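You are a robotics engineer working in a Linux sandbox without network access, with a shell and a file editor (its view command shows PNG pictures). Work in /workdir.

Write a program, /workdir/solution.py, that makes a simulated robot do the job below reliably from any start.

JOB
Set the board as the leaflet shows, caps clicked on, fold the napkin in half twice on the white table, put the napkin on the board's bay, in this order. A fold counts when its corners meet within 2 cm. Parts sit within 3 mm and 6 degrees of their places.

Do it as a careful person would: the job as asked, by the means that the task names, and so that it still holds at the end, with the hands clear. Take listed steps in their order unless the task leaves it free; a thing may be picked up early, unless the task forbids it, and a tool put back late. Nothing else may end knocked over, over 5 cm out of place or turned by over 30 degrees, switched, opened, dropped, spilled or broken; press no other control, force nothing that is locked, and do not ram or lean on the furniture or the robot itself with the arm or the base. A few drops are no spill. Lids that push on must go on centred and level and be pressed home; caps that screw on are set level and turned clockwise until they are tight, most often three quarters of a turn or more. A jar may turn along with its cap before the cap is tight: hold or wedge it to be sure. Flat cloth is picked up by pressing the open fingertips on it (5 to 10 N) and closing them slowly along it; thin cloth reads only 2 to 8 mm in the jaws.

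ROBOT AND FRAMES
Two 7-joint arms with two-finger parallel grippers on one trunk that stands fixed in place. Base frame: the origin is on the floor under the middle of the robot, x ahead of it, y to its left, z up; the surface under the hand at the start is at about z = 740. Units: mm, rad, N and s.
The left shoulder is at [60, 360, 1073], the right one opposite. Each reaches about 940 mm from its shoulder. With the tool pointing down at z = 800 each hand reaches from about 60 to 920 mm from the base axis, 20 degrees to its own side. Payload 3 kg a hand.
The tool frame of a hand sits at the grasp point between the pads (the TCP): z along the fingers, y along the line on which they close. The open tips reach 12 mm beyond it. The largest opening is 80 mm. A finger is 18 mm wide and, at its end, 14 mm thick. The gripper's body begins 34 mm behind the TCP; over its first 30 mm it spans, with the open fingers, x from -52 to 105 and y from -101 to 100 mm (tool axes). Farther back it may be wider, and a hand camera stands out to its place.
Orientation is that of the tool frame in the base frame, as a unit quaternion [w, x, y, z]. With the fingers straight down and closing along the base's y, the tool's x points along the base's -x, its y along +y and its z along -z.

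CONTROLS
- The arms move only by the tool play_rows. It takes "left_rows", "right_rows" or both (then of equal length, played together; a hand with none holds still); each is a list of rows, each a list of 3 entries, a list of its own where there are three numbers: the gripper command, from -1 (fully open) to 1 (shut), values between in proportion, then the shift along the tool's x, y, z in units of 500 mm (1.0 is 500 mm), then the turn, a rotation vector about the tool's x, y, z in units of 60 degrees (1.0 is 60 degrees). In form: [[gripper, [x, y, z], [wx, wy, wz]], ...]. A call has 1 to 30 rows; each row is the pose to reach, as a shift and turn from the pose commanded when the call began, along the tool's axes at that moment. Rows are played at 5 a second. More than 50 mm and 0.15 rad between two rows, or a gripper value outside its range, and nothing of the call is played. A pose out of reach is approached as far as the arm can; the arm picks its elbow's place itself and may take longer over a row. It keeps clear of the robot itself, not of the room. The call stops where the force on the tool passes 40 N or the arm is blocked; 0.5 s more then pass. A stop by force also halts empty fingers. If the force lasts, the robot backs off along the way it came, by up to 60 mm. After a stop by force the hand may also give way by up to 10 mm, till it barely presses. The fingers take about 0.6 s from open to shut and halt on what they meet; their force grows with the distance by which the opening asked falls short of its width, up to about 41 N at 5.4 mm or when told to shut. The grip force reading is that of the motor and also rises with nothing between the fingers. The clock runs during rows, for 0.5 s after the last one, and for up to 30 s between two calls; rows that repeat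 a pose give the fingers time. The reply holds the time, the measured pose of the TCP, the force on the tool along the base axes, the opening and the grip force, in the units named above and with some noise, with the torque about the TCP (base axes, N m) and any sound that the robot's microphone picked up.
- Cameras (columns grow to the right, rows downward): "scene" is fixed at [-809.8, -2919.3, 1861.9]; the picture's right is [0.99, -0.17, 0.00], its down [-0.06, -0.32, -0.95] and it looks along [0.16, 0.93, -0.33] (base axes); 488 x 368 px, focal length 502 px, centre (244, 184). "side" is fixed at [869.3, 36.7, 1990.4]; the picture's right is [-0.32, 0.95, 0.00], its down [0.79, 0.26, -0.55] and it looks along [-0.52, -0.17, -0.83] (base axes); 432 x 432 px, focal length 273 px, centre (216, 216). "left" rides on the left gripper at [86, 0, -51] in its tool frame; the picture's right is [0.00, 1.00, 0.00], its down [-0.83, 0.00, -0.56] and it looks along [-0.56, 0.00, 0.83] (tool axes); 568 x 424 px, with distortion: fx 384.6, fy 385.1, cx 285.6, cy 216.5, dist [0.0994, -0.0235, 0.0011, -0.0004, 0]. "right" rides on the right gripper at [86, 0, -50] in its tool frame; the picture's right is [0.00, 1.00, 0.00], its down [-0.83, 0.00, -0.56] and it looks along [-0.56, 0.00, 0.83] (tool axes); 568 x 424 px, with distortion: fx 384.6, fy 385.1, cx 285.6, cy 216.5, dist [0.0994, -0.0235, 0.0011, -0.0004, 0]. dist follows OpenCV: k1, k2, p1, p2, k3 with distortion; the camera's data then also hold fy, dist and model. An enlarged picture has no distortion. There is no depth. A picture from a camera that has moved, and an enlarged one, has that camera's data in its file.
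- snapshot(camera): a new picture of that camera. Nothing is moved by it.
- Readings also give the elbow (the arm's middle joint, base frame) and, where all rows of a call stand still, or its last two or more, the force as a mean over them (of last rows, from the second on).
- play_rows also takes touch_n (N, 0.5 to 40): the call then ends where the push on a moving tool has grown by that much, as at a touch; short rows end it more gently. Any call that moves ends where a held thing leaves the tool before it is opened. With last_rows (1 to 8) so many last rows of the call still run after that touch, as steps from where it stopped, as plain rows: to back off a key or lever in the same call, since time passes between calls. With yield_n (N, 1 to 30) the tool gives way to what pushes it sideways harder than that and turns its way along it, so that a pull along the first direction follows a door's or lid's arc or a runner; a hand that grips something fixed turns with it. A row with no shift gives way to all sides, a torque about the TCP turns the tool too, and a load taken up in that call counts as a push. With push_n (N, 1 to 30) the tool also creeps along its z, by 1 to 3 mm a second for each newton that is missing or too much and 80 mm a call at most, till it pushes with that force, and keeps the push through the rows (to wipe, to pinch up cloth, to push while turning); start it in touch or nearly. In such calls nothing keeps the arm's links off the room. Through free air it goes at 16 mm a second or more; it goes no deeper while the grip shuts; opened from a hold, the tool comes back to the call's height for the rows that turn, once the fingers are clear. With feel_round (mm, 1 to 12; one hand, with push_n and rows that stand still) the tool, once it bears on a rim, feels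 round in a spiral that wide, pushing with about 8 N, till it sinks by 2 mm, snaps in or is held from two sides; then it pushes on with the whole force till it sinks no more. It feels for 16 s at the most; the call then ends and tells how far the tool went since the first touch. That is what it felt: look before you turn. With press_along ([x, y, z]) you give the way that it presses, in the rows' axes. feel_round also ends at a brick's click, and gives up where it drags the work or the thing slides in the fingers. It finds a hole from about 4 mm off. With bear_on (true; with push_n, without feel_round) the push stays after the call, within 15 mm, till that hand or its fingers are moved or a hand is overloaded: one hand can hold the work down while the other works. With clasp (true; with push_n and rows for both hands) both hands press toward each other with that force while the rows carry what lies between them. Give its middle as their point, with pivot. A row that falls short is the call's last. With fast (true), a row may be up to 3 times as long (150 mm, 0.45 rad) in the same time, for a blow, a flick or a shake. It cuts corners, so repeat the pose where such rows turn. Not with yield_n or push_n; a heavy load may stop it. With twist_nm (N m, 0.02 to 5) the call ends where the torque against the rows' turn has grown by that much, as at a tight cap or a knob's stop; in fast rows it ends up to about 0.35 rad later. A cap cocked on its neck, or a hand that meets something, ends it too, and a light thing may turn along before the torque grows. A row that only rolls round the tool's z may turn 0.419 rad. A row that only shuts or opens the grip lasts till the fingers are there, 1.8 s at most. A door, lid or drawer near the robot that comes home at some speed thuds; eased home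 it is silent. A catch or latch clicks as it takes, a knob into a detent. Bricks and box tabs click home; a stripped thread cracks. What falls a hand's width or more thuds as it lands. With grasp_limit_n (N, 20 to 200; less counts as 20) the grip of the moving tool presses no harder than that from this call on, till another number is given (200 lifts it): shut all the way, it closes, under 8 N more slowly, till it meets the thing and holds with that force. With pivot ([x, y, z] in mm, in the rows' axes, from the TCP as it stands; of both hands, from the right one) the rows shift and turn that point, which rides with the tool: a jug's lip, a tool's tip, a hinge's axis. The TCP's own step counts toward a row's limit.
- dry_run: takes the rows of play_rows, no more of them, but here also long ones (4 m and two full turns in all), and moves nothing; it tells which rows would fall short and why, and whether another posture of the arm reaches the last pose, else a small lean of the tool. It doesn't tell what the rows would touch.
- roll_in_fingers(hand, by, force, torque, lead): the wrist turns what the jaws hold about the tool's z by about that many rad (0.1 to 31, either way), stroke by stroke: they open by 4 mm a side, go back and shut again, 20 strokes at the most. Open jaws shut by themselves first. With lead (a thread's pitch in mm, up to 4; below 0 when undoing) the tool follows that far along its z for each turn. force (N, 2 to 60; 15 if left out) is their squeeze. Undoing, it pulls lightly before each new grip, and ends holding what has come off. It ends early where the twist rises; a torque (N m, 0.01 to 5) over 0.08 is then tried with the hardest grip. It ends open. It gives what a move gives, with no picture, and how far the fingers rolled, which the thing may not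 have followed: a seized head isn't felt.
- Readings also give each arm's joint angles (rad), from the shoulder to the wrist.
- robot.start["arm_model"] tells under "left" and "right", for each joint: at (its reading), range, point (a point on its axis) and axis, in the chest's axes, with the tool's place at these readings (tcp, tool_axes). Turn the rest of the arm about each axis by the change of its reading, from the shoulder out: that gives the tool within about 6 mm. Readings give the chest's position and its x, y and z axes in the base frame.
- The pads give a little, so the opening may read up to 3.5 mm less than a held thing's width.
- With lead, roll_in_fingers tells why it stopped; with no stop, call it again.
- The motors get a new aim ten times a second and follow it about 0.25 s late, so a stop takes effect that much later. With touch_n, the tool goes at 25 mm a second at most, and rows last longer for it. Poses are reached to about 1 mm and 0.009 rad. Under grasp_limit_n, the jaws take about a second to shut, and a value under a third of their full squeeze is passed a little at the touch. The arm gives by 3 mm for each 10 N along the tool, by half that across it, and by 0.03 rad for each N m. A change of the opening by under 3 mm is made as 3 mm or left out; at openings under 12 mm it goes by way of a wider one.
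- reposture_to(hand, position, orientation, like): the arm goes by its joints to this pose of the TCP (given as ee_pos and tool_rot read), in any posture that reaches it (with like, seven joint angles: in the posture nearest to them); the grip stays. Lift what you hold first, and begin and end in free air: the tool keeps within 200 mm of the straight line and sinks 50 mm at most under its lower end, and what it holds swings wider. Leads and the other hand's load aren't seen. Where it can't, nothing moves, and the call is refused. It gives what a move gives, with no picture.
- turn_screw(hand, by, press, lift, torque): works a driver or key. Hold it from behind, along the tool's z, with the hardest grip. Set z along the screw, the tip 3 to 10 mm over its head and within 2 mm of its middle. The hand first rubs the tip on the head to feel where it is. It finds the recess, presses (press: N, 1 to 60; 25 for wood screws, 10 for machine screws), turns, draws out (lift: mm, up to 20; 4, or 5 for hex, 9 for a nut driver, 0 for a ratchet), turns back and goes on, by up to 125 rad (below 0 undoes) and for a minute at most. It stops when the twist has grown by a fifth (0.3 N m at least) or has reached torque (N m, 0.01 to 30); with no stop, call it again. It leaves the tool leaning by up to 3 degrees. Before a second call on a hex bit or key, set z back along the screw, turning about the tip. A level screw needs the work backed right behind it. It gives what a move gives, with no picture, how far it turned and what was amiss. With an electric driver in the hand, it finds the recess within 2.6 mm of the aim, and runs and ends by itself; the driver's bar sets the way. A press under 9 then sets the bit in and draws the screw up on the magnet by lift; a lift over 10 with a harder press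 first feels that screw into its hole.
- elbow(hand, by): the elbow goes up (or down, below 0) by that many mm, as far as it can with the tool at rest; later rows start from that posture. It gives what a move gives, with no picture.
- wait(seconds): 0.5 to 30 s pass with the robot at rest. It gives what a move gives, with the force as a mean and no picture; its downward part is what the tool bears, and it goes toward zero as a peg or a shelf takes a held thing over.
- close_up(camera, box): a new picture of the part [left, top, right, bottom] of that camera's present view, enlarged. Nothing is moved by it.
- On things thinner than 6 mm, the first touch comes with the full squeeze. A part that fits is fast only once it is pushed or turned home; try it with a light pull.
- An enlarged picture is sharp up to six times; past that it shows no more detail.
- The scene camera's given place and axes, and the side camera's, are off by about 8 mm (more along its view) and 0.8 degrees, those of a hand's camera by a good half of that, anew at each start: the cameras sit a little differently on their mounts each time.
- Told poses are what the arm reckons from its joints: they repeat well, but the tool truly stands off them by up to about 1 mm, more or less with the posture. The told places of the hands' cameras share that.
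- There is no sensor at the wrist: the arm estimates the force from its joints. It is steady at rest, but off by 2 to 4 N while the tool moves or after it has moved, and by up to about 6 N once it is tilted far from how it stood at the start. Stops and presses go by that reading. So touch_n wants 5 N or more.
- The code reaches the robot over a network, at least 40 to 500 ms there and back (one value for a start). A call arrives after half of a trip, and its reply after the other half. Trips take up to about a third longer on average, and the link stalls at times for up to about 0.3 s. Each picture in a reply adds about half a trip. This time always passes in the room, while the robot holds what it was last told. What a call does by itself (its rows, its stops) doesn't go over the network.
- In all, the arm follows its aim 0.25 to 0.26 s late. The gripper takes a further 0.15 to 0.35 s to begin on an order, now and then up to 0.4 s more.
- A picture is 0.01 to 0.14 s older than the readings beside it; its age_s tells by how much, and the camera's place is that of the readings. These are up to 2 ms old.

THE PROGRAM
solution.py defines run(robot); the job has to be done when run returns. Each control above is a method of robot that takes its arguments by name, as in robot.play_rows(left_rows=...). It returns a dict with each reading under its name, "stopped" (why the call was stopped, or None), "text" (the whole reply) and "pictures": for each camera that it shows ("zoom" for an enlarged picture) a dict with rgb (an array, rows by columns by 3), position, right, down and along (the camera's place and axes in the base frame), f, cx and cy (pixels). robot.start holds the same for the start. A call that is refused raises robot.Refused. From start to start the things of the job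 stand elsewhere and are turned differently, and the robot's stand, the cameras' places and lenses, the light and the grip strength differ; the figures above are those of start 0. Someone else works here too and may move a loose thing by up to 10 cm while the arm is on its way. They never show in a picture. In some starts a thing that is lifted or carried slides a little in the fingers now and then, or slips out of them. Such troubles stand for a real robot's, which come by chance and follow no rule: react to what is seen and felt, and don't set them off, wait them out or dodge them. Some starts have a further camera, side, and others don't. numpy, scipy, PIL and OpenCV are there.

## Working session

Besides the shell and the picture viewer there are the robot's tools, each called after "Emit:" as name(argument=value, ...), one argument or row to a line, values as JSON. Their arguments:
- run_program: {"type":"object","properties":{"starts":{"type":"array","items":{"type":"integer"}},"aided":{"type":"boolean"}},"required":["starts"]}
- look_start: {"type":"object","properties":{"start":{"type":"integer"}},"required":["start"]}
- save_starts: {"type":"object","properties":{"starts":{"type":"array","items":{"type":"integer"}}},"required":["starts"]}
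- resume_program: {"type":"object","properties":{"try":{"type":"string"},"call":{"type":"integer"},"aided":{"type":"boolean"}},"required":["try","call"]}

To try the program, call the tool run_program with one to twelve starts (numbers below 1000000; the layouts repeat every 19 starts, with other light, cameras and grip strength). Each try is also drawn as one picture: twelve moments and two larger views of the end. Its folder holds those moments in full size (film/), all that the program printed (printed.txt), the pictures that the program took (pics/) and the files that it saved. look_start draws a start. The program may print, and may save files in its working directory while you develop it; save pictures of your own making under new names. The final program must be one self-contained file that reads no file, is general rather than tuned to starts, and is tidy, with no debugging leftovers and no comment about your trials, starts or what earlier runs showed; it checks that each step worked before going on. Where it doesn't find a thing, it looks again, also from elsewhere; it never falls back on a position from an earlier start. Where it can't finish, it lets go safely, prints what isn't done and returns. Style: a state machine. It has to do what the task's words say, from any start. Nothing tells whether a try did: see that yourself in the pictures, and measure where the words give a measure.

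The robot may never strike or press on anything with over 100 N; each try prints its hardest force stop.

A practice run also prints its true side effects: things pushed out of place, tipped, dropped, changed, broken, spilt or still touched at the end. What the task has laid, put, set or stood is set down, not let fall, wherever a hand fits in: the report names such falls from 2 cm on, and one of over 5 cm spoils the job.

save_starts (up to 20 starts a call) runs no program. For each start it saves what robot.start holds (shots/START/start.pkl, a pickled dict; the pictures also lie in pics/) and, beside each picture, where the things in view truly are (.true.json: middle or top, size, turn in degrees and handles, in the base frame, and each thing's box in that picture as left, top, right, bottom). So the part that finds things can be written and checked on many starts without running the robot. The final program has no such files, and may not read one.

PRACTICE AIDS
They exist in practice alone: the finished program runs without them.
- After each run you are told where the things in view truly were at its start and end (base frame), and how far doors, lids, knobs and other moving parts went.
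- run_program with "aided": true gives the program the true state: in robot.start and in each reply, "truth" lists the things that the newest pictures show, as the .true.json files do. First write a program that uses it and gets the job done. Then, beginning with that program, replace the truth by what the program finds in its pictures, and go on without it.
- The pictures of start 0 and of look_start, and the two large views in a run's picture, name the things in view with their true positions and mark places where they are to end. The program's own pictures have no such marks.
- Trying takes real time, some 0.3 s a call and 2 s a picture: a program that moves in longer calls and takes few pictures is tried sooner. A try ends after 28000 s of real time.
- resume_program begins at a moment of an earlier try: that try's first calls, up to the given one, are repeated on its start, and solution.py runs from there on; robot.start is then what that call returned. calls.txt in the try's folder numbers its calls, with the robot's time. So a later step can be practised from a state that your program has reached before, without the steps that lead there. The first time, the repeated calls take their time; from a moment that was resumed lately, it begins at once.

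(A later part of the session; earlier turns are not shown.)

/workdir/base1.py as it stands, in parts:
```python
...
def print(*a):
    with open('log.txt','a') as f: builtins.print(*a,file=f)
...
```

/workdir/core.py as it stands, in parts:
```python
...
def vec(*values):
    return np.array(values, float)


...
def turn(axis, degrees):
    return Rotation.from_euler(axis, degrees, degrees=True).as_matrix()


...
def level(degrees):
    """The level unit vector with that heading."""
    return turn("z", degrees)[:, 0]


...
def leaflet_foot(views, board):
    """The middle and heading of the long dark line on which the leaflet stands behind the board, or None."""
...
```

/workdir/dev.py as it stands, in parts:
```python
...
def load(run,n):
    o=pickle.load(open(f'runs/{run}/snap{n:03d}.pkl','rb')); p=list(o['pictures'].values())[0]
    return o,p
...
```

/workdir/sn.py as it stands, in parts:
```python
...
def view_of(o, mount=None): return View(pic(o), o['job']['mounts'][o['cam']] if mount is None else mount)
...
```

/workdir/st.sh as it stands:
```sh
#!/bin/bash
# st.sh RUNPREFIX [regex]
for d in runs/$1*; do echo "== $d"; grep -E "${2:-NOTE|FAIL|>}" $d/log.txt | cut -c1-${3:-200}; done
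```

View /workdir/runs/040_start763/film.png

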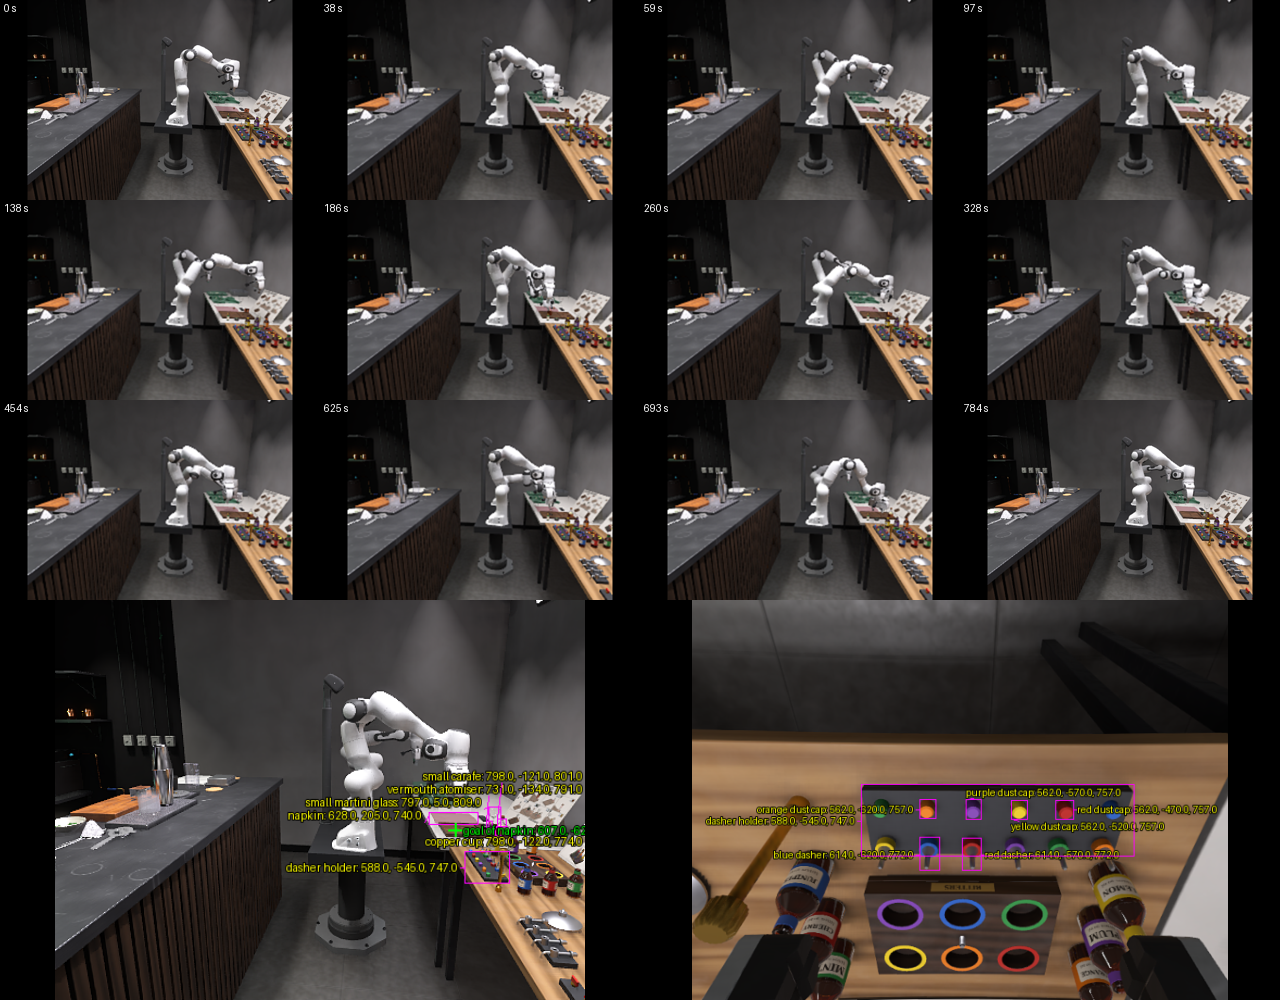

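```bash
cd /workdir; cat > bt.py <<'E'
# python bt.py RUN name... : prints when the true place of things changes between snapshots
import sys,glob,pickle,numpy as np
run=sys.argv[1]; last={}
for f in sorted(glob.glob(f'runs/{run}/snap*.pkl')):
    o=pickle.load(open(f,'rb'))
    for t in o.get('truth',[]):
        if any(n in t['name'] for n in sys.argv[2:]):
            c=t.get('centre') or t.get('top'); v=np.r_[c,t.get('yaw',t.get('turn',0)) if 'board' in t['name'] else 0,t.get('tilt',0)]
            if t['name'] not in last or abs(v-last[t['name']]).max()>1.1:
                print(f[-7:-4],o['job']['state'],o['job']['part'],t['name'],v.tolist()); last[t['name']]=v
E
python - <<'E'
import pickle
o=pickle.load(open('/workdir/runs/040_start763/snap032.pkl','rb'))
for t in o['truth']: print({k:v for k,v in t.items() if k!='box'})
E
python bt.py 040_start763 board "copper"; python bt.py 040_start772 board
```

```text
{'name': 'small martini glass', 'centre': [855.0, 405.0, 796.0], 'size': [58.0, 55.0, 112.0], 'yaw': -81.0, 'tilt': 0, 'foot_top_z': [740.0, 852.0]}
{'name': 'copper cup', 'centre': [766.0, -123.0, 803.0], 'size': [56.0, 56.0, 42.0], 'yaw': 97.0, 'tilt': 62, 'foot_top_z': [764.0, 843.0]}
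{'name': 'olive dish', 'centre': [632.0, -213.0, 753.0], 'size': [48.0, 48.0, 27.0], 'yaw': -172.0, 'tilt': 0, 'foot_top_z': [740.0, 767.0]}
{'name': 'vermouth atomiser', 'centre': [541.0, -228.0, 778.0], 'size': [21.0, 21.0, 77.0], 'yaw': -148.0, 'tilt': 0, 'foot_top_z': [740.0, 817.0]}
{'name': 'small carafe', 'centre': [847.0, -214.0, 784.0], 'size': [41.0, 41.0, 88.0], 'yaw': 24.0, 'tilt': 0, 'foot_top_z': [740.0, 828.0]}
{'name': 'atomiser cap', 'centre': [866.0, -131.0, 752.0], 'size': [21.0, 21.0, 24.0], 'yaw': -118.0, 'tilt': 0, 'foot_top_z': [740.0, 764.0]}
{'name': 'napkin', 'centre': [628.0, 205.0, 740.0], 'corners': [[495.0, 341.0, 741.0], [491.0, 81.0, 742.0], [754.0, 74.0, 741.0], [758.0, 334.0, 741.0]], 'top_z': 742.0, 'own_corners': [[495.0, 341.0, 741.0], [491.0, 81.0, 742.0], [754.0, 74.0, 741.0], [758.0, 334.0, 741.0]], 'lies_open': 1.0}
{'name': 'white table', 'top': [825.0, 510.0, 740.0], 'size': [1590.0, 730.0], 'yaw': 90.0}
{'name': "board's bay", 'top': [607.0, -62.0, 753.0], 'size': [192.0, 188.0], 'yaw': -89.0}
{'name': 'martini board', 'centre': [672.0, -62.0, 751.0], 'size': [210.0, 335.0, 22.0], 'yaw': -89.0, 'tilt': 0, 'foot_top_z': [740.0, 762.0]}
{'name': 'leaflet', 'centre': [1021.0, -25.0, 873.0], 'size': [420.0, 193.0, 265.0], 'yaw': -82.0, 'tilt': 0, 'foot_top_z': [740.0, 1005.0]}
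{'name': 'plum bitters bottle', 'centre': [757.0, -395.0, 792.0], 'size': [45.0, 45.0, 104.0], 'yaw': 12.0, 'tilt': 0, 'foot_top_z': [740.0, 844.0]}
{'name': 'orange bitters bottle', 'centre': [840.0, -395.0, 792.0], 'size': [45.0, 45.0, 104.0], 'yaw': 0.0, 'tilt': 0, 'foot_top_z': [740.0, 844.0]}
{'name': 'lemon bitters bottle', 'centre': [675.0, -395.0, 792.0], 'size': [45.0, 45.0, 104.0], 'yaw': 12.0, 'tilt': 0, 'foot_top_z': [740.0, 844.0]}
{'name': 'small holder', 'centre': [810.0, 204.0, 746.0], 'size': [100.0, 36.0, 12.0], 'yaw': -90.0, 'tilt': 0, 'foot_top_z': [740.0, 752.0]}
{'name': 'green t-shirt', 'centre': [654.0, 701.0, 753.0], 'corners': [[527.0, 957.0, 764.0], [509.0, 474.0, 755.0], [869.0, 481.0, 757.0], [855.0, 898.0, 766.0]], 'top_z': 790.0, 'own_corners': [[849.0, 476.0, 742.0], [849.0, 896.0, 741.0], [529.0, 955.0, 752.0], [544.0, 468.0, 776.0]], 'lies_open': 0.45, 'neck': [517.0, 711.0, 743.0]}
001 find_board None copper cup [835.0, 103.0, 761.0, 0.0, 0.0]
001 find_board None board's bay [600.0, -60.0, 753.0, -90.0, 0.0]
001 find_board None martini board [665.0, -60.0, 751.0, -90.0, 0.0]
028 align cup copper cup [598.0, -59.0, 796.0, 0.0, 0.0]
029 inspect cup copper cup [598.0, -60.0, 774.0, 0.0, 0.0]
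032 align cup copper cup [766.0, -123.0, 803.0, 0.0, 62.0]
032 align cup board's bay [607.0, -62.0, 753.0, -89.0, 0.0]
032 align cup martini board [672.0, -62.0, 751.0, -89.0, 0.0]
033 align cup copper cup [774.0, -123.0, 802.0, 0.0, 62.0]
034 inspect cup copper cup [783.0, -119.0, 785.0, 0.0, 107.0]
041 align cup copper cup [606.0, -62.0, 804.0, 0.0, 92.0]
042 examine cup copper cup [604.0, -65.0, 780.0, 0.0, 87.0]
046 align cup copper cup [605.0, -65.0, 798.0, 0.0, 6.0]
047 examine cup copper cup [602.0, -66.0, 774.0, 0.0, 0.0]
051 align cup copper cup [797.0, -124.0, 805.0, 0.0, 0.0]
052 inspect cup copper cup [798.0, -123.0, 774.0, 0.0, 0.0]
001 find_board None board's bay [500.0, -10.0, 753.0, -90.0, 0.0]
001 find_board None martini board [565.0, -10.0, 751.0, -90.0, 0.0]
043 align glass board's bay [492.0, -35.0, 753.0, -96.0, 0.0]
043 align glass martini board [556.0, -42.0, 751.0, -96.0, 0.0]
```

```bash
cd /workdir; ./st.sh 040_start772 "NOTE|FAIL" 200 | head -40
```

```text
== runs/040_start772
NOTE [564.6  -9.6   0. ] {'right': array([ 4., -1., -1., -4.,  6.,  5.,  3.]), 'left': array([-1.,  0., -7., -4.,  5., -2.,  1.])}
NOTE {'cup': [640, 455], 'carafe': [782, -112], 'stopper': [612, 302], 'glass': [813, 380], 'dish': [649, -183], 'cap': [622, 189], 'atomiser': [485, -179]} [([951.0, 15.0], [99.0, 222.0], 2), ([590.0
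NOTE cup left [639.5 455.4 770.    9.3   0. ] [689.6 -71.5 783.  -34.4   0. ] True 0
NOTE approach cup [0.09, -0.13, 0.0] 0.6
NOTE grasp cup [0.19, 0.19, 0.0] 0.6
NOTE align cup [1.03, 0.12, -0.2] 0.75 firm [-0.04, 0.7, -0.31] 0.54 slid [1.07, 0.79, -2.31] 1.11 0.56
NOTE set_down cup [-0.13, 0.35, -0.31]
NOTE inspect cup [-0.3, 0.88, 0.0] 0.6
NOTE carafe right [ 782.  -111.6  818.    19.     0. ] [690.3 -71.4 835.   24.6   0. ] True 0
NOTE approach carafe [-0.49, 0.87, 0.0] 0.43
NOTE grasp carafe [-0.25, -0.05, 0.0] 0.34
NOTE align carafe [-1.49, -0.55, 0.3] 0.65 [-1.29, -0.15, 0.0] 0.34 firm [-0.0, 1.03, -0.04] 0.34 slid [1.04, 1.15, -1.15] -0.63 0.35
NOTE set_down carafe [0.36, -0.2, 0.26]
NOTE inspect carafe [1.09, 0.3, 0.0] 0.45
NOTE examine stopper 0.34 [612.25, 302.52, 752.0] [0.0, 0.0, 1.0] 0.2 [612.28, 302.6, 752.0] [-0.0, -0.0, -1.0] 0.19 [613.39, 302.45, 751.0] [0.96, -0.29, 0.0]
NOTE stopper left [612.3 302.5 760.   -5.9   0. ] [690.1 -71.1 854.  -34.4   0. ] True 7
NOTE approach stopper [0.32, 0.18, 0.0] 0.37
NOTE grasp stopper [0.04, 0.1, 0.0] 0.37
NOTE align stopper [1.48, 0.51, -0.18] 0.81 [0.96, -0.15, 0.0] 0.48 firm [-0.02, 0.98, 0.04] 0.44 slid [-0.46, 0.99, -0.03] 1.16 0.45
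NOTE set_down stopper [0.83, -0.47, 1.34]
NOTE inspect stopper [0.91, -0.91, 0.0] 0.49
NOTE inspect stopper [-0.4, 0.49, 0.0] 0.52
NOTE glass left [812.8 379.8 838.    1.5   0. ] [690.6  55.4 851.  -25.8   0. ] True 0
NOTE approach glass [0.27, 0.31, 0.0] 0.56
NOTE grasp glass [0.34, 0.05, 0.0] 0.5
FAIL align Failed('the board is not where it was') 
NOTE align glass [0.0, 0.0, 0.0] 0.0 firm [0.06, 0.25, 0.01] 0.04 slid [-0.71, 0.42, -8.66] -0.49 0.39
NOTE set_down glass [0.54, -0.06, 1.34]
NOTE inspect glass [0.3, 0.3, 0.0] 0.56
NOTE glass left [813.7 380.4 838.    1.6   0. ] [690.6  55.4 851.  -25.8   0. ] True 0
NOTE approach glass [-0.04, -0.22, 0.0] 0.57
NOTE grasp glass [-0.04, 0.1, 0.0] 0.52
FAIL align Failed('the board is not where it was') 
NOTE align glass [0.0, 0.0, 0.0] 0.0 firm [0.1, -0.5, 0.12] 0.3 slid [0.62, 0.2, 0.35] -0.32 0.31
NOTE set_down glass [0.41, -0.34, 0.02]
NOTE inspect glass [0.39, 0.91, 0.0] 0.56
NOTE glass left [814.  381.2 838.    1.6   0. ] [690.6  55.4 851.  -25.8   0. ] True 0
NOTE approach glass [-0.32, -0.18, 0.0] 0.57
NOTE grasp glass [0.31, 0.15, 0.0] 0.52
```

```bash
cd /workdir; grep -A22 "NOTE grasp glass \[0.34, 0.05" runs/040_start772/log.txt | cut -c1-200; python bt.py 040_start772 "martini glass" cup| head -20;  python sn.py 040_start772 2 1 42 43
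```

```text
NOTE grasp glass [0.34, 0.05, 0.0] 0.5
STATE carry glass t=318 real=501
  t=318.7 [2]  l [813.2, 380.4, 849.9] F=[-0.3, -0.4, -1.6] T=[0.13, 0.18, -0.05] w=55.5 gf=0.3
  t=324.2 [24]  l [688.9, 56.1, 881.4] F=[-0.9, 0.2, -1.4] T=[-0.12, 0.07, -0.02] w=54.7 gf=28.2
  t=325.3 [2]  l [690.7, 55.4, 880.3] F=[0.0, -0.1, -2.2] T=[-0.08, 0.24, -0.11] w=54.7 gf=28.8
STATE align glass t=325 real=523
  t=326.4 [2]  l [690.7, 55.2, 881.0] F=[-0.2, 0.3, -1.7] T=[-0.08, -0.01, -0.03] w=54.7 gf=28.4
  SHOT 43 left align [689.0, 56.0, 827.0] tilt 1
FAIL align Failed('the board is not where it was') 
STATE recover glass t=326 real=528
STATE put_back glass t=326 real=528
STATE carry glass t=326 real=528
  t=327.8 [1]  l [690.7, 55.2, 881.1] F=[-0.1, 0.3, -1.7] T=[-0.07, 0.0, -0.04] w=54.7 gf=28.2
  t=333.5 [24]  l [810.1, 371.3, 854.9] F=[-1.2, -0.2, -0.6] T=[-0.08, 0.0, 0.03] w=54.3 gf=28.1
  t=334.8 [3]  l [813.5, 380.8, 859.9] F=[-1.8, -0.1, -1.6] T=[-0.11, -0.2, 0.03] w=54.3 gf=28.3
STATE align glass t=335 real=548
  t=335.9 [2]  l [813.5, 380.7, 860.0] F=[-1.9, -0.1, -1.6] T=[-0.11, -0.21, 0.04] w=54.3 gf=28.2
  SHOT 44 left align [812.0, 381.0, 809.0] tilt 1
NOTE align glass [0.0, 0.0, 0.0] 0.0 firm [0.06, 0.25, 0.01] 0.04 slid [-0.71, 0.42, -8.66] -0.49 0.39
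STATE set_down glass t=336 real=552
  t=337.8 [2] {'touch_n': 7} l [815.3, 379.6, 860.8] F=[-1.5, 0.1, -1.9] T=[-0.17, -0.02, 0.06] w=54.3 gf=27.6
  t=338.9 [2] {'touch_n': 7} l [815.2, 379.6, 855.9] F=[-0.6, 0.1, -1.3] T=[0.03, 0.05, -0.15] w=54.3 gf=27.8
  t=340.1 [2] {'touch_n': 7} l [815.3, 379.6, 849.9] F=[-1.7, -0.3, -1.5] T=[-0.14, -0.03, -0.07] w=54.3 gf=28.0
001 find_board None small martini glass [813.0, 380.0, 796.0, 0.0, 0.0]
001 find_board None copper cup [639.0, 454.0, 761.0, 0.0, 0.0]
028 align cup copper cup [689.0, -70.0, 805.0, 0.0, 0.0]
029 inspect cup copper cup [690.0, -71.0, 774.0, 0.0, 0.0]
043 align glass small martini glass [689.0, 56.0, 827.0, 0.0, 1.0]
043 align glass copper cup [674.0, -116.0, 774.0, 0.0, 0.0]
044 align glass small martini glass [812.0, 381.0, 809.0, 0.0, 1.0]
045 inspect glass small martini glass [813.0, 380.0, 796.0, 0.0, 0.0]
048 align glass small martini glass [691.0, 55.0, 840.0, 0.0, 0.0]
049 align glass small martini glass [813.0, 380.0, 818.0, 0.0, 0.0]
050 inspect glass small martini glass [813.0, 381.0, 796.0, 0.0, 0.0]
053 align glass small martini glass [691.0, 55.0, 840.0, 0.0, 0.0]
054 align glass small martini glass [813.0, 381.0, 818.0, 0.0, 0.0]
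055 inspect glass small martini glass [814.0, 381.0, 796.0, 0.0, 0.0]
058 align glass small martini glass [690.0, 55.0, 839.0, 0.0, 0.0]
059 align glass small martini glass [814.0, 381.0, 818.0, 0.0, 0.0]
060 inspect glass small martini glass [813.0, 381.0, 796.0, 0.0, 0.0]
063 align glass small martini glass [690.0, 55.0, 840.0, 0.0, 1.0]
064 align glass small martini glass [813.0, 381.0, 818.0, 0.0, 1.0]
065 inspect glass small martini glass [813.0, 381.0, 796.0, 0.0, 0.0]
```

View /workdir/v/a.png

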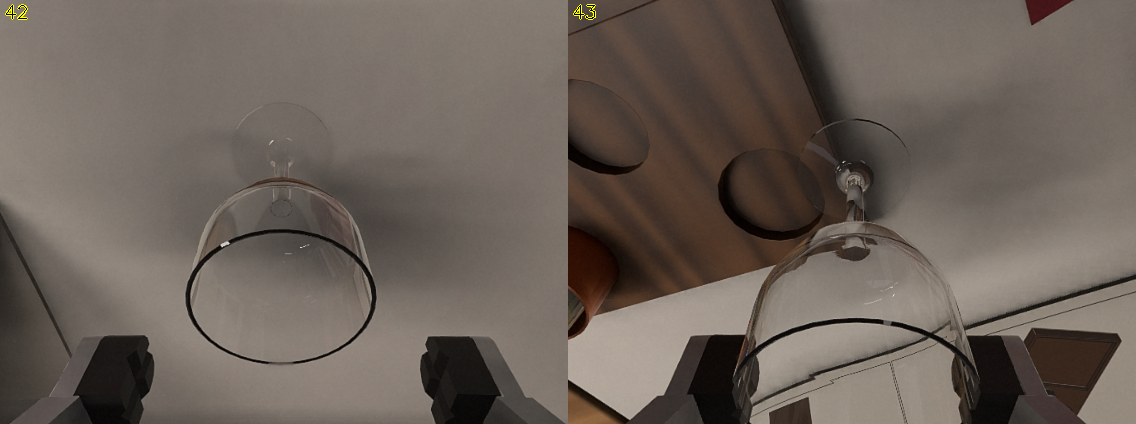

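```bash
cd /workdir; for s in 769 775; do echo == $s; grep -E "NOTE|FAIL" runs/040_start$s/log.txt | grep -A18 "examine stopper" | head -24 | cut -c1-190; python bt.py 040_start$s stopper; done
```

```text
== 769
NOTE examine stopper 0.48 [844.87, 170.77, 752.0] [0.0, 0.0, 1.0] 0.33 [846.47, 172.71, 749.82] [0.65, 0.62, 0.44] 0.31 [847.45, 170.04, 749.82] [0.77, -0.46, 0.44]
NOTE stopper left [844.9 170.8 760.  -23.6  14. ] [ 550.7 -109.   773.   -43.7   14. ] False 33
NOTE approach stopper [0.22, -0.27, 0.0] 0.47
FAIL grasp Failed('the stopper is not under the fingers') (array([0.4, 0. , 0. ]), 0.037032960573022855)
NOTE search stopper 0.4 [827.14, 90.24, 749.82] [-0.18, -0.88, 0.44]
NOTE examine stopper 0.43 [827.42, 89.69, 749.82] [-0.2, -0.87, 0.44] 0.33 [825.66, 85.28, 752.0] [0.0, 0.0, 1.0] 0.31 [830.26, 85.76, 751.0] [-0.97, 0.23, 0.0]
NOTE search stopper 0.35 [623.62, -216.1, 751.0] [-0.0, 1.0, 0.0]
FAIL examine Failed('the stopper is not where it was seen') (0.21925820765753648, array([ 650.6, -193.6,  772.5]), array([-1., -0.,  0.]), 0.21769363013569262, array([ 613.1, -208.3,  771.3]
NOTE search stopper 0.36 [713.33, -346.74, 749.82] [0.0, -0.9, 0.44]
NOTE examine stopper 0.29 [734.7, -349.38, 751.0] [-0.01, 1.0, 0.0] 0.28 [726.28, -349.57, 751.0] [0.04, 1.0, 0.0] 0.27 [698.91, -349.64, 751.0] [-0.01, 1.0, 0.0]
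NOTE stopper right [ 734.6 -341.4  757.2  -89.5   25. ] [ 554.7 -107.   774.8   27.1  -53.6] False 72
FAIL approach Failed('the stopper is not where it was seen') (array([ 1.5,  1.9, -0. ]), 0.13193032748649866)
NOTE search stopper 0.33 [775.53, -350.17, 742.43] [0.02, 1.0, -0.01]
FAIL examine Failed('the stopper is not where it was seen') (0.26115105490670665, array([ 800.3, -349.7,  751. ]), array([-0.,  1.,  0.]), 0.19772903555102053, array([ 790.7, -359.3,  751. ]
NOTE search stopper 0.36 [895.37, -351.36, 751.0] [-0.03, 1.0, 0.0]
NOTE examine stopper 0.39 [910.98, -349.68, 751.0] [-0.01, 1.0, 0.0] 0.26 [921.18, -349.77, 751.0] [-0.0, -1.0, 0.0] 0.25 [907.0, -349.73, 751.0] [0.02, -1.0, 0.0]
FAIL fetch Failed('no hand gets at the stopper') 
FAIL fetch Failed('no hand gets at the stopper') 
FAIL fetch Failed('no hand gets at the stopper') 
FAIL fetch Failed('no hand gets at the stopper') 
FAIL fetch Failed('no hand gets at the stopper') 
FAIL fetch Failed('no hand gets at the stopper') 
001 find_board None carafe stopper [844.0, 170.0, 752.0, 0.0, 0.0]
034 grasp stopper carafe stopper [827.0, 89.0, 750.0, 0.0, 63.0]
039 search stopper carafe stopper [556.0, -112.0, 763.0, 0.0, 63.0]
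== 775
NOTE examine stopper 0.52 [755.7, 5.74, 752.0] [0.0, 0.0, 1.0] 0.3 [755.46, 6.1, 751.0] [0.82, -0.57, 0.0] 0.28 [755.39, 1.55, 754.38] [0.06, 0.8, 0.6]
NOTE stopper right [755.7   5.7 760.   27.7   7. ] [ 739.2 -223.1  854.    11.4    7. ] True 10
NOTE approach stopper [0.72, -1.23, 0.0] 0.46
FAIL grasp Failed('the stopper is not under the fingers') (array([2.5, 4. , 0. ]), 0.024405083602298577)
NOTE search stopper 0.44 [814.31, -54.94, 751.0] [0.69, -0.73, 0.0]
NOTE examine stopper 0.45 [815.36, -57.39, 749.82] [0.62, -0.65, 0.44] 0.36 [814.83, -57.11, 751.0] [0.7, -0.72, 0.0] 0.3 [821.04, -57.74, 749.82] [-0.77, -0.46, 0.44]
NOTE search stopper 0.36 [633.32, -268.4, 751.0] [-0.02, 1.0, 0.0]
FAIL examine Failed('the stopper is not where it was seen') (0.25450965005137394, array([ 649.1, -240.7,  773.5]), array([0., 0., 1.]), 0.2395106223672102, array([ 630.4, -247.5,  762.8]), a
NOTE search stopper 0.37 [551.89, -160.05, 762.82] [0.36, -0.82, 0.44]
FAIL examine Failed('the stopper is not where it was seen') (0.26630586355976377, array([ 551.2, -159.1,  764. ]), array([ 0.5, -0.8,  0. ]), 0.2276633477853479, array([ 547.3, -159.9,  762.
NOTE search stopper 0.34 [639.78, -67.44, 762.82] [0.02, 0.9, 0.44]
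FAIL examine Failed('the stopper is not where it was seen') (0.2424158801201155, array([650.5, -58.9, 771.3]), array([-0. ,  0.9,  0.4]), 0.2146159969581348, array([619.3, -69.2, 762.8]), ar
NOTE search stopper 0.33 [764.25, -84.37, 771.32] [0.9, -0.02, 0.44]
FAIL examine Failed('the stopper is not where it was seen') (0.23455986485360605, array([ 776. , -100.2,  771.3]), array([ 0.9, -0. ,  0.4]), 0.21310354113305208, array([760.5, -61.2, 771.3]
NOTE search stopper 0.34 [767.53, -217.99, 771.32] [0.89, 0.08, 0.44]
FAIL examine Failed('the stopper is not where it was seen') (0.2293789960306341, array([ 762.7, -200.1,  771.3]), array([-0.7, -0.6,  0.4]), 0.2211053607779077, array([ 765.3, -192. ,  772.5
NOTE search stopper 0.32 [757.83, -240.32, 771.32] [-0.38, 0.81, 0.44]
FAIL examine Failed('the stopper is not where it was seen') ()
001 find_board None carafe stopper [757.0, 6.0, 752.0, 0.0, 0.0]
034 grasp stopper carafe stopper [816.0, -56.0, 750.0, 0.0, 63.0]
039 search stopper carafe stopper [552.0, -158.0, 763.0, 0.0, 63.0]
```

```bash
cd /workdir; s=773; grep -E "NOTE|FAIL" runs/040_start$s/log.txt | grep -A30 "NOTE glass" | head -32 | cut -c1-190; python bt.py 040_start$s "martini glass"; grep -A12 "NOTE grasp glass" runs/040_start$s/log.txt | head -30 | cut -c1-260; for s in 768 776; do sed -n '/NOTE {/p' runs/040_start$s/log.txt | cut -c1-400; done
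```

```text
NOTE glass left [752.7 231.  838.  -10.6  14. ] [ 690.3 -143.5  851.   -38.6   14. ] True 4
NOTE approach glass [-0.65, -0.49, 0.0] 0.56
NOTE grasp glass [0.04, 0.0, 0.0] 0.43
FAIL carry Failed('the left hand cannot reach its goal') 
NOTE align glass [0.0, 0.0, 0.0] 0.0 firm [-0.03, 0.2, 0.01] 0.23 slid [1.36, -0.21, -0.73] -1.16 0.22
NOTE set_down glass [0.02, -0.14, 0.01]
NOTE inspect glass [-0.12, -0.79, 0.0] 0.55
FAIL fetch Failed('the glass is not between the fingers') 
NOTE search glass 0.53 [752.63, 230.06, 796.0] [0.0, 0.0, 1.0]
NOTE examine glass 0.49 [752.44, 229.25, 796.0] [0.0, 0.0, 1.0] 0.24 [752.87, 230.12, 796.0] [-0.0, -0.0, -1.0] 0.2 [758.64, 279.51, 769.0] [0.72, -0.7, 0.0]
FAIL fetch Failed('the glass is not between the fingers') 
NOTE search glass 0.47 [635.16, 84.37, 769.0] [1.0, -0.01, 0.0]
FAIL examine Failed('the glass is not where it was seen') (0.24424211670269946, array([677.7,  60.8, 769. ]), array([ 0., -1.,  0.]), 0.22728691182276445, array([677.6,  55. , 769. ]), array
NOTE search glass 0.39 [599.27, 143.37, 769.0] [1.0, 0.01, 0.0]
FAIL examine Failed('the glass is not where it was seen') (0.19195447279397393, array([600.8, 132. , 764.6]), array([1. , 0. , 0.1]), 0.16668226521404478, array([601.1, 167.7, 769. ]), array
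NOTE search glass 0.45 [478.44, 241.61, 769.0] [-0.02, -1.0, 0.0]
FAIL examine Failed('the glass is not where it was seen') (0.2679725731927223, array([417. , 309.3, 769. ]), array([-1.,  0.,  0.]), 0.25711776674649345, array([452.6, 241. , 769.1]), array(
NOTE search glass 0.63 [350.32, 101.97, 769.0] [1.0, -0.05, 0.0]
NOTE examine glass 0.33 [283.82, 80.22, 769.75] [0.97, -0.0, 0.25] 0.24 [402.92, 164.83, 768.89] [-0.91, 0.0, -0.41] 0.24 [402.4, 126.9, 770.28] [-0.91, 0.01, -0.4]
NOTE glass left [324.5  80.2 780.1  -0.  -60. ] [ 690.3 -143.5  851.   -33.6   15.7] True 8
FAIL approach Failed('the glass is not where it was seen') (array([-2.1, -0.1, -0. ]), 0.11768594789480152)
NOTE search glass 0.37 [113.18, -47.5, 771.32] [0.98, -0.0, -0.2]
FAIL examine Failed('the glass is not where it was seen') (0.15583644354920384, array([ 136.4, -102.7,  769. ]), array([0.9, 0.5, 0. ]), 0.14541497036068993, array([120.7, -70.4, 769. ]), ar
FAIL search Failed('the left hand cannot reach its goal') 
NOTE search glass 0.31 [216.6, -140.26, 769.0] [-1.0, 0.0, 0.0]
FAIL examine Failed('the glass is not where it was seen') (0.25672086330188415, array([ 223., -186.,  769.]), array([-1.,  0.,  0.]), 0.25329393797665545, array([ 222.8, -136.1,  769. ]), ar
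001 find_board None small martini glass [751.0, 230.0, 796.0, 0.0, 0.0]
049 align glass small martini glass [750.0, 230.0, 819.0, 0.0, 1.0]
050 inspect glass small martini glass [752.0, 229.0, 796.0, 0.0, 0.0]
NOTE grasp glass [0.04, 0.0, 0.0] 0.43
STATE carry glass t=355 real=578
  t=355.9 [2]  l [752.3, 230.9, 850.4] F=[-2.8, 0.4, -1.4] T=[0.14, -0.25, -0.02] w=56.4 gf=26.0
  t=360.0 [24]  l [708.3, -42.9, 869.6] F=[-2.5, 0.0, -0.6] T=[0.27, -0.32, -0.17] w=56.4 gf=24.4
     > left hand out of reach, approached as far as the arm can: row 17 (row 17: joint 1 at its end (1 is at the shoulder); short by 3.0 mm and 0.0 rad)
FAIL carry Failed('the left hand cannot reach its goal') 
STATE recover glass t=360 real=592
STATE put_back glass t=360 real=592
STATE carry glass t=360 real=592
  t=360.9 [1]  l [708.4, -43.1, 873.5] F=[-1.8, 0.3, -1.2] T=[0.02, -0.18, -0.16] w=56.4 gf=25.5
  t=365.5 [20]  l [750.6, 230.3, 861.3] F=[-2.4, -0.1, -0.4] T=[0.38, -0.2, -0.07] w=56.4 gf=24.6
STATE align glass t=366 real=604
  t=366.5 [2]  l [750.6, 230.2, 861.2] F=[-2.5, 0.0, -0.4] T=[0.36, -0.2, -0.07] w=56.4 gf=24.9
NOTE {'cup': [766, 4], 'carafe': [568, -310], 'stopper': [670, 8], 'glass': [674, 282], 'dish': [892, -330], 'atomiser': [631, -323], 'cap': [842, 196]} [([938.0, -63.0], [99.0, 222.0], -6), ([639.0, 428.0], [184.0, 54.0], 1), ([762.0, 105.0], [52.0, 19.0], 90)]
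NOTE {'cup': [588, -5], 'carafe': [617, -331], 'stopper': [481, 108], 'glass': [697, 200], 'dish': [484, -320], 'cap': [531, 205], 'atomiser': [308, -354]} [([689.0, -415.0], [99.0, 222.0], -15), ([489.0, 427.0], [53.0, 184.0], 90), ([612.0, 106.0], [50.0, 17.0], 90)]
```

```bash
cd /workdir; grep -h "out of reach\|dry " runs/040_*/log.txt | cut -c1-230 | sort | uniq -c | sort -rn | head -24; python - <<'E'
import pickle,glob,numpy as np
np.set_printoptions(suppress=True,precision=2,linewidth=200)
for run,ns in (('040_start773',[1,8,22,23,24,25,26,40,44,47,48,49,50]),):
  for n in ns:
    o=pickle.load(open(f'runs/{run}/snap{n:03d}.pkl','rb'))
    print(n,o['job']['state'],o['cam'],np.array(o['state']['left_joint angles']),o['job']['poses']['left'].round())
s=pickle.load(open(glob.glob('shots/*/start.pkl')[0],'rb'))
print(s['arm_model']['left'])
E
```

```text
      4   dry right hand would fall short: row 1, 2, 3, 4, 5, 6 (row 1: the arm is stretched; short by 4.0 mm and 0.192 rad; another posture of the arm reaches the last pose)
      4   dry right hand would fall short: row 1, 2, 3, 4, 5, 6 (row 1: the arm is stretched; short by 3.0 mm and 0.07 rad; another posture of the arm reaches the last pose)
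      3   dry right hand would fall short: row 2, 3, 4, 5, 6 (row 2: the arm is stretched; short by 21.0 mm and 1.065 rad; another posture of the arm reaches the last pose)
      3   dry right hand would fall short: row 1, 2, 3, 4, 5, 6 (row 1: the arm is stretched; short by 6.0 mm and 0.279 rad; another posture of the arm reaches the last pose)
      2   dry right hand would fall short: row 2, 3, 4, 5, 6, 7 (row 2: the arm is stretched; short by 21.0 mm and 1.065 rad; another posture of the arm reaches the last pose)
      2   dry right hand would fall short: row 2, 3, 4, 5, 6, 7 (row 2: the arm is stretched; short by 19.0 mm and 0.942 rad; another posture of the arm reaches the last pose)
      2   dry right hand would fall short: row 2, 3, 4 (row 2: the arm is stretched; short by 19.0 mm and 0.942 rad; another posture of the arm reaches the last pose)
      2   dry left hand would fall short: row 5, 6 (row 5: joint 1 at its end (1 is at the shoulder); short by 75.0 mm and 0.279 rad; another posture of the arm reaches the last pose)
      2   dry left hand would fall short: row 4, 5, 6, 7, 8 (row 4: joint 1 at its end (1 is at the shoulder); short by 35.0 mm and 0.401 rad; another posture of the arm reaches the last pose)
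      2   dry left hand would fall short: row 4, 5 (row 4: joint 1 at its end (1 is at the shoulder); short by 134.0 mm and 0.175 rad; another posture of the arm reaches the last pose)
      2   dry left hand would fall short: row 4, 5 (row 4: joint 1 at its end (1 is at the shoulder); short by 101.0 mm and 0.122 rad; another posture of the arm reaches the last pose)
      1   dry right hand would fall short: row 2, 3, 4, 6, 7 (row 2: the arm is stretched; short by 19.0 mm and 0.942 rad; another posture of the arm reaches the last pose)
      1   dry right hand would fall short: row 2, 3, 4, 5 (row 2: the arm is stretched; short by 19.0 mm and 0.942 rad; another posture of the arm reaches the last pose)
      1   dry right hand would fall short: row 1, 2, 3, 4, 5, 6, 7 (row 1: the arm is stretched; short by 6.0 mm and 0.279 rad; another posture of the arm reaches the last pose)
      1   dry right hand would fall short: row 1, 2, 3, 4, 5, 6, 7 (row 1: the arm is stretched; short by 4.0 mm and 0.192 rad; another posture of the arm reaches the last pose)
      1   dry right hand would fall short: row 1, 2, 3, 4, 5, 6, 7 (row 1: the arm is stretched; short by 3.0 mm and 0.07 rad; another posture of the arm reaches the last pose)
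      1   dry left hand would fall short: row 6, 7, 8 (row 6: joint 1 at its end (1 is at the shoulder); short by 114.0 mm and 4.695 rad; another posture of the arm reaches the last pose)
      1   dry left hand would fall short: row 6, 7 (row 6: joint 1 at its end (1 is at the shoulder); short by 70.0 mm and 0.175 rad; another posture of the arm reaches the last pose)
      1   dry left hand would fall short: row 6 (row 6: joint 1 at its end (1 is at the shoulder); short by 39.0 mm and 0.0 rad; another posture of the arm reaches the last pose)
      1   dry left hand would fall short: row 5, 6, 7 (row 5: joint 1, 7 at its end (1 is at the shoulder); short by 99.0 mm and 2.653 rad; another posture of the arm reaches the last pose)
      1   dry left hand would fall short: row 5, 6, 7 (row 5: joint 1, 7 at its end (1 is at the shoulder); short by 98.0 mm and 2.775 rad; another posture of the arm reaches the last pose)
      1   dry left hand would fall short: row 5, 6, 7 (row 5: joint 1, 7 at its end (1 is at the shoulder); short by 69.0 mm and 2.81 rad; another posture of the arm reaches the last pose)
      1   dry left hand would fall short: row 5, 6, 7 (row 5: joint 1 at its end (1 is at the shoulder); short by 82.0 mm and 0.698 rad; another posture of the arm reaches the last pose)
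      1   dry left hand would fall short: row 5, 6, 7 (row 5: joint 1 at its end (1 is at the shoulder); short by 70.0 mm and 0.384 rad; another posture of the arm reaches the last pose)
1 find_board right [-0.11 -0.43 -0.41  2.45 -0.19  1.09 -0.39] [ 420.  579. 1080.    0.   -0.    0.]
8 calibrate right [-0.03 -0.4  -0.5   2.52 -0.23  0.99 -0.37] [ 418.  580. 1042.    0.   -0.    0.]
22 survey left [ 0.08  0.63 -0.1   1.19  0.06  1.5  -0.02] [ 756.  352. 1046.   -0.  -10.   -0.]
23 survey right [-0.18 -0.36 -0.35  2.52 -0.15  0.98 -0.43] [ 420.  580. 1040.    0.   -0.   -0.]
24 survey right [-0.18 -0.36 -0.35  2.52 -0.15  0.98 -0.43] [ 420.  580. 1040.    0.   -0.   -0.]
25 survey right [-0.18 -0.36 -0.35  2.52 -0.15  0.98 -0.43] [ 420.  579. 1040.    0.   -0.   -0.]
26 approach right [-0.18 -0.36 -0.35  2.52 -0.15  0.98 -0.43] [ 420.  579. 1040.    0.   -0.   -0.]
40 examine left [ 0.78  0.81 -0.38  1.55  0.46  0.6  -0.27] [734.  26. 863. -26.  15.  -0.]
44 align right [ 0.73 -0.89 -1.12  2.46 -0.82  1.29  0.1 ] [ 420.  580. 1042.    0.   -0.    0.]
47 approach left [ 2.48 -0.85 -2.13  1.72 -0.97  0.84  0.54] [752. 232. 924. -11.  14.  -0.]
48 grasp left [ 2.52 -0.92 -2.19  1.72 -1.04  0.79  0.59] [752. 230. 880. -10.  14.  -0.]
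49 align left [ 2.32 -1.42 -1.74  1.69 -1.61  1.2   0.7 ] [751. 230. 861. -11.  14.   0.]
50 inspect left [ 2.31 -1.35 -1.68  1.68 -1.52  1.25  0.68] [752. 230. 915. -11.  14.   0.]
{'at': [0.14451, 0.085, 0.09879, 2.21046, -0.01065, 0.84683, 0.24993], 'range': [[-2.86234, 2.86234], [-1.72788, 1.72788], [-2.86234, 2.86234], [0.10472, 3.03687], [-2.86234, 2.86234], [-0.57596, 3.12414], [-3.64774, 2.07694]], 'point': [[60.0, 360.0, 0.0], [60.0, 360.0, 0.0], [86.5, 356.1, 314.9], [166.3, 336.3, 307.9], [498.2, 252.4, 115.3], [498.2, 252.4, 115.3], [583.4, 230.6, 8.3]], 'axis': [[0.0, 0.0, -1.0], [0.144, 0.9896, 0.0], [-0.084, 0.0122, -0.9964], [0.2405, 0.9706, -0.0084], [-0.7257, 0.1856, 0.6625], [0.2474, 0.9689, -0.0004], [0.0003, 0.0003, 1.0]], 'slides': [False, False, False, False, False, False, False], 'tcp': [583.4, 230.6, -91.7], 'tool_axes': [[-1.0, 0.0001, 0.0003], [0.0001, 1.0, -0.0003], [-0.0003, -0.0003, -1.0]]}
```

```bash
cd /workdir; python - <<'E'
import pickle,glob,numpy as np
np.set_printoptions(suppress=True,precision=2,linewidth=200)
for d in sorted(glob.glob('runs/040_*')):
    out=[]
    for f in sorted(glob.glob(d+'/snap*.pkl')):
        o=pickle.load(open(f,'rb'))
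        for h in ('left','right'):
            q=o['state'][h+'_joint angles']
            if abs(q[2])>0.8: out.append(f"{f[-7:-4]}{h[0]}{'P' if abs(o['job']['poses'][h][1])>560 and o['job']['poses'][h][0]<440 else ''}:{q[0]:.1f},{q[1]:.1f},{q[2]:.1f}")
    print(d[-3:],len(out),' '.join(out[::max(1,len(out)//10)]))
E
grep -E "white table|martini board|leaflet" all_truth.txt | cut -c1-150 | head -70
```

```text
762 11 048lP:0.6,-0.7,-1.1 049lP:0.6,-0.7,-1.1 050lP:0.6,-0.7,-1.1 051lP:0.6,-0.7,-1.1 052lP:0.6,-0.7,-1.1 053lP:0.6,-0.7,-1.1 054lP:0.6,-0.7,-1.1 055l:1.2,0.4,-0.8 058l:1.2,0.3,-0.8 068lP:0.7,-0.8,-1.1 069lP:0.7,-0.8,-1.1
763 37 049lP:0.5,-0.7,-1.0 052lP:0.5,-0.7,-1.0 055lP:0.5,-0.7,-1.0 063lP:0.6,-0.7,-1.1 066lP:0.6,-0.7,-1.1 069l:2.6,-1.1,-2.3 072l:2.5,-1.4,-1.7 075l:2.8,-1.3,-1.6 078lP:1.0,-1.4,-1.1 081lP:1.0,-1.4,-1.1 084lP:1.0,-1.4,-1.1 087lP:1.0,-1.4,-1.2 090lP:1.0,-1.4,-1.2
765 2 083l:-0.5,0.3,1.0 085l:-0.3,0.6,0.9
767 14 004l:0.2,0.6,0.8 054r:-0.7,-0.1,1.1 055r:-0.6,0.2,0.9 056r:-0.8,0.2,0.9 057r:-0.9,0.1,1.0 058r:-0.9,0.1,1.1 059r:-0.6,0.5,1.0 060r:-0.5,0.6,1.1 062r:-1.5,-0.6,2.4 063r:-1.5,-0.6,2.4 074lP:0.5,-0.6,-1.0 074r:-0.7,0.6,1.1 075lP:0.5,-0.6,-1.0 075r:-0.6,0.6,1.1
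768 5 037lP:0.5,-0.6,-1.0 038lP:0.5,-0.6,-1.0 039lP:0.5,-0.6,-1.0 040lP:0.5,-0.6,-1.0 041lP:0.5,-0.6,-1.0
769 0 
770 13 063lP:0.6,-0.7,-1.1 064lP:0.6,-0.7,-1.1 065lP:0.6,-0.7,-1.1 066lP:0.6,-0.7,-1.1 067lP:0.6,-0.7,-1.1 068lP:0.6,-0.7,-1.1 069lP:0.6,-0.7,-1.1 070l:1.1,0.5,-0.9 071l:1.4,0.1,-1.0 072l:0.9,0.7,-0.9 075l:1.1,0.5,-0.8 085lP:0.6,-0.8,-1.1 086lP:0.6,-0.8,-1.1
772 0 
773 41 042lP:0.7,-0.9,-1.1 046lP:0.7,-0.9,-1.1 050l:2.3,-1.4,-1.7 054l:2.5,-1.1,-1.7 058lP:1.0,-1.4,-1.2 066lP:0.5,-0.6,-0.9 069lP:0.5,-0.6,-1.0 071rP:-2.3,1.1,2.0 075rP:-2.3,1.1,2.0 077r:-0.9,0.4,2.4 079rP:-2.2,1.4,2.0
775 12 051lP:0.7,-0.9,-1.1 052lP:0.7,-0.9,-1.1 053lP:0.7,-0.9,-1.1 054lP:0.7,-0.9,-1.1 055lP:0.7,-0.9,-1.1 056lP:0.7,-0.9,-1.1 057lP:0.7,-0.9,-1.1 058lP:0.7,-0.9,-1.1 059lP:0.7,-0.9,-1.1 060lP:0.7,-0.9,-1.1 061lP:0.7,-0.9,-1.1 062lP:0.7,-0.9,-1.1
776 0 
778 2 068lP:0.3,-0.5,-0.8 069lP:0.3,-0.5,-0.8
    leaflet [927.0, -136.0, 873.0] [420.0, 193.0, 265.0] -91.0
    martini board [515.0, -160.0, 751.0] [210.0, 335.0, 22.0] -90.0
    white table [675.0, 410.0, 740.0] [1590.0, 730.0] 90.0
    martini board [565.0, -110.0, 751.0] [210.0, 335.0, 22.0] -90.0
    white table [725.0, 460.0, 740.0] [1590.0, 730.0] 90.0
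    martini board [565.0, -210.0, 751.0] [210.0, 335.0, 22.0] -90.0
    white table [725.0, 360.0, 740.0] [1590.0, 730.0] 90.0
    martini board [665.0, -60.0, 751.0] [210.0, 335.0, 22.0] -90.0
    white table [825.0, 510.0, 740.0] [1590.0, 730.0] 90.0
    martini board [615.0, -110.0, 751.0] [210.0, 335.0, 22.0] -90.0
    white table [775.0, 460.0, 740.0] [1590.0, 730.0] 90.0
    martini board [565.0, -160.0, 751.0] [210.0, 335.0, 22.0] -90.0
    white table [725.0, 410.0, 740.0] [1590.0, 730.0] 90.0
    martini board [565.0, -210.0, 751.0] [210.0, 335.0, 22.0] -90.0
    white table [725.0, 360.0, 740.0] [1590.0, 730.0] 90.0
    leaflet [841.0, -189.0, 873.0] [420.0, 193.0, 265.0] -93.0
    martini board [465.0, -210.0, 751.0] [210.0, 335.0, 22.0] -90.0
    white table [625.0, 360.0, 740.0] [1590.0, 730.0] 90.0
    martini board [615.0, -160.0, 751.0] [210.0, 335.0, 22.0] -90.0
    white table [775.0, 410.0, 740.0] [1590.0, 730.0] 90.0
    martini board [615.0, -110.0, 751.0] [210.0, 335.0, 22.0] -90.0
    white table [775.0, 460.0, 740.0] [1590.0, 730.0] 90.0
    martini board [615.0, -160.0, 751.0] [210.0, 335.0, 22.0] -90.0
    white table [775.0, 410.0, 740.0] [1590.0, 730.0] 90.0
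    martini board [515.0, -160.0, 751.0] [210.0, 335.0, 22.0] -90.0
    white table [675.0, 410.0, 740.0] [1590.0, 730.0] 90.0
    martini board [565.0, -10.0, 751.0] [210.0, 335.0, 22.0] -90.0
    white table [725.0, 560.0, 740.0] [1590.0, 730.0] 90.0
    martini board [565.0, -210.0, 751.0] [210.0, 335.0, 22.0] -90.0
    white table [725.0, 360.0, 740.0] [1590.0, 730.0] 90.0
    leaflet [890.0, -81.0, 873.0] [420.0, 193.0, 265.0] -86.0
    martini board [565.0, -110.0, 751.0] [210.0, 335.0, 22.0] -90.0
    white table [725.0, 460.0, 740.0] [1590.0, 730.0] 90.0
    martini board [615.0, -160.0, 751.0] [210.0, 335.0, 22.0] -90.0
    white table [775.0, 410.0, 740.0] [1590.0, 730.0] 90.0
    leaflet [768.0, -132.0, 873.0] [420.0, 193.0, 265.0] -92.0
    martini board [465.0, -160.0, 751.0] [210.0, 335.0, 22.0] -90.0
    white table [625.0, 410.0, 740.0] [1590.0, 730.0] 90.0
    leaflet [904.0, -194.0, 873.0] [420.0, 193.0, 265.0] -91.0
    martini board [515.0, -210.0, 751.0] [210.0, 335.0, 22.0] -90.0
    white table [675.0, 360.0, 740.0] [1590.0, 730.0] 90.0
    martini board [615.0, -60.0, 751.0] [210.0, 335.0, 22.0] -90.0
    white table [775.0, 510.0, 740.0] [1590.0, 730.0] 90.0
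```

```bash
cd /workdir; cat > t16.py <<'E'
from sn import *
import time
for d in sorted(glob.glob('runs/040_*')+glob.glob('runs/037_*')):
    views=[];T={}
    for f in sorted(glob.glob(d+'/snap*.pkl'))[:34]:
        o=pickle.load(open(f,'rb')); T.update({t['name']:t for t in o.get('truth',[]) if 'leaflet' in t['name']})
        if o['job']['state']=='survey': views.append(view_of(o)); B=o['job']['board']
        elif views: break
    t=T['leaflet']; a=t['yaw']+90; true=vec(*t['centre'])-96*level(a)
    f=leaflet_foot(views,B)
    print(d[5:],len(views),'true rel',(true[:2]-B[:2]).round(),a,'found',None if f is None else ((f[:2]-true[:2])@turn('z',a)[:2,:2]).round(),None if f is None else f[2]-a, list(T))
E
python t16.py
```

```text
037_start647 6 true rel [280. 105.] -7.0 found [ 2. -0.] 0.0 ['leaflet']
037_start648 6 true rel [266.  23.] 1.0 found [-1. -0.] 0.0 ['leaflet']
037_start649 13 true rel [261.  21.] 8.0 found [-0. -0.] 0.5 ['leaflet']
037_start650 13 true rel [307.  97.] -1.0 found [ 2. -1.] 0.0 ['leaflet']
037_start651 13 true rel [278.  63.] -4.0 found [-1.  2.] 0.0 ['leaflet']
037_start653 6 true rel [279.  26.] -3.0 found [0. 3.] -0.5 ['leaflet']
037_start654 6 true rel [226. 104.] -5.0 found [1. 0.] -0.5 ['leaflet']
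037_start655 6 true rel [270.  13.] -5.0 found [2. 0.] 0.5 ['leaflet']
037_start656 6 true rel [280.  62.] 12.0 found [1. 3.] 0.0 ['leaflet']
037_start662 13 true rel [208.  31.] -2.0 found [5. 4.] 0.0 ['leaflet']
040_start762 6 true rel [265.  21.] 1.0 found [-0. -0.] 0.0 ['leaflet']
040_start763 13 true rel [262.  21.] 8.0 found [ 1. -0.] 0.5 ['leaflet']
040_start765 13 true rel [275.  63.] -4.0 found [1. 3.] 0.5 ['leaflet']
040_start767 6 true rel [280.  25.] -3.0 found [2. 4.] -0.5 ['leaflet']
040_start768 6 true rel [225. 102.] -5.0 found [2. 3.] -0.5 ['leaflet']
040_start769 6 true rel [270.  13.] -5.0 found [1. 2.] 0.5 ['leaflet']
040_start770 6 true rel [279.  63.] 12.0 found [1. 2.] -0.5 ['leaflet']
040_start772 13 true rel [ 303. -520.] 0.0 found [-13. 541.] 2.5 ['leaflet']
040_start773 13 true rel [271.  43.] 2.0 found [3. 4.] -0.5 ['leaflet']
040_start775 6 true rel [295.  10.] 3.0 found [ 1. -2.] 0.5 ['leaflet']
040_start776 13 true rel [207.  30.] -2.0 found [ -66. -264.] -13.0 ['leaflet']
040_start778 6 true rel [268.  54.] -2.0 found [0. 3.] -0.5 ['leaflet']
```

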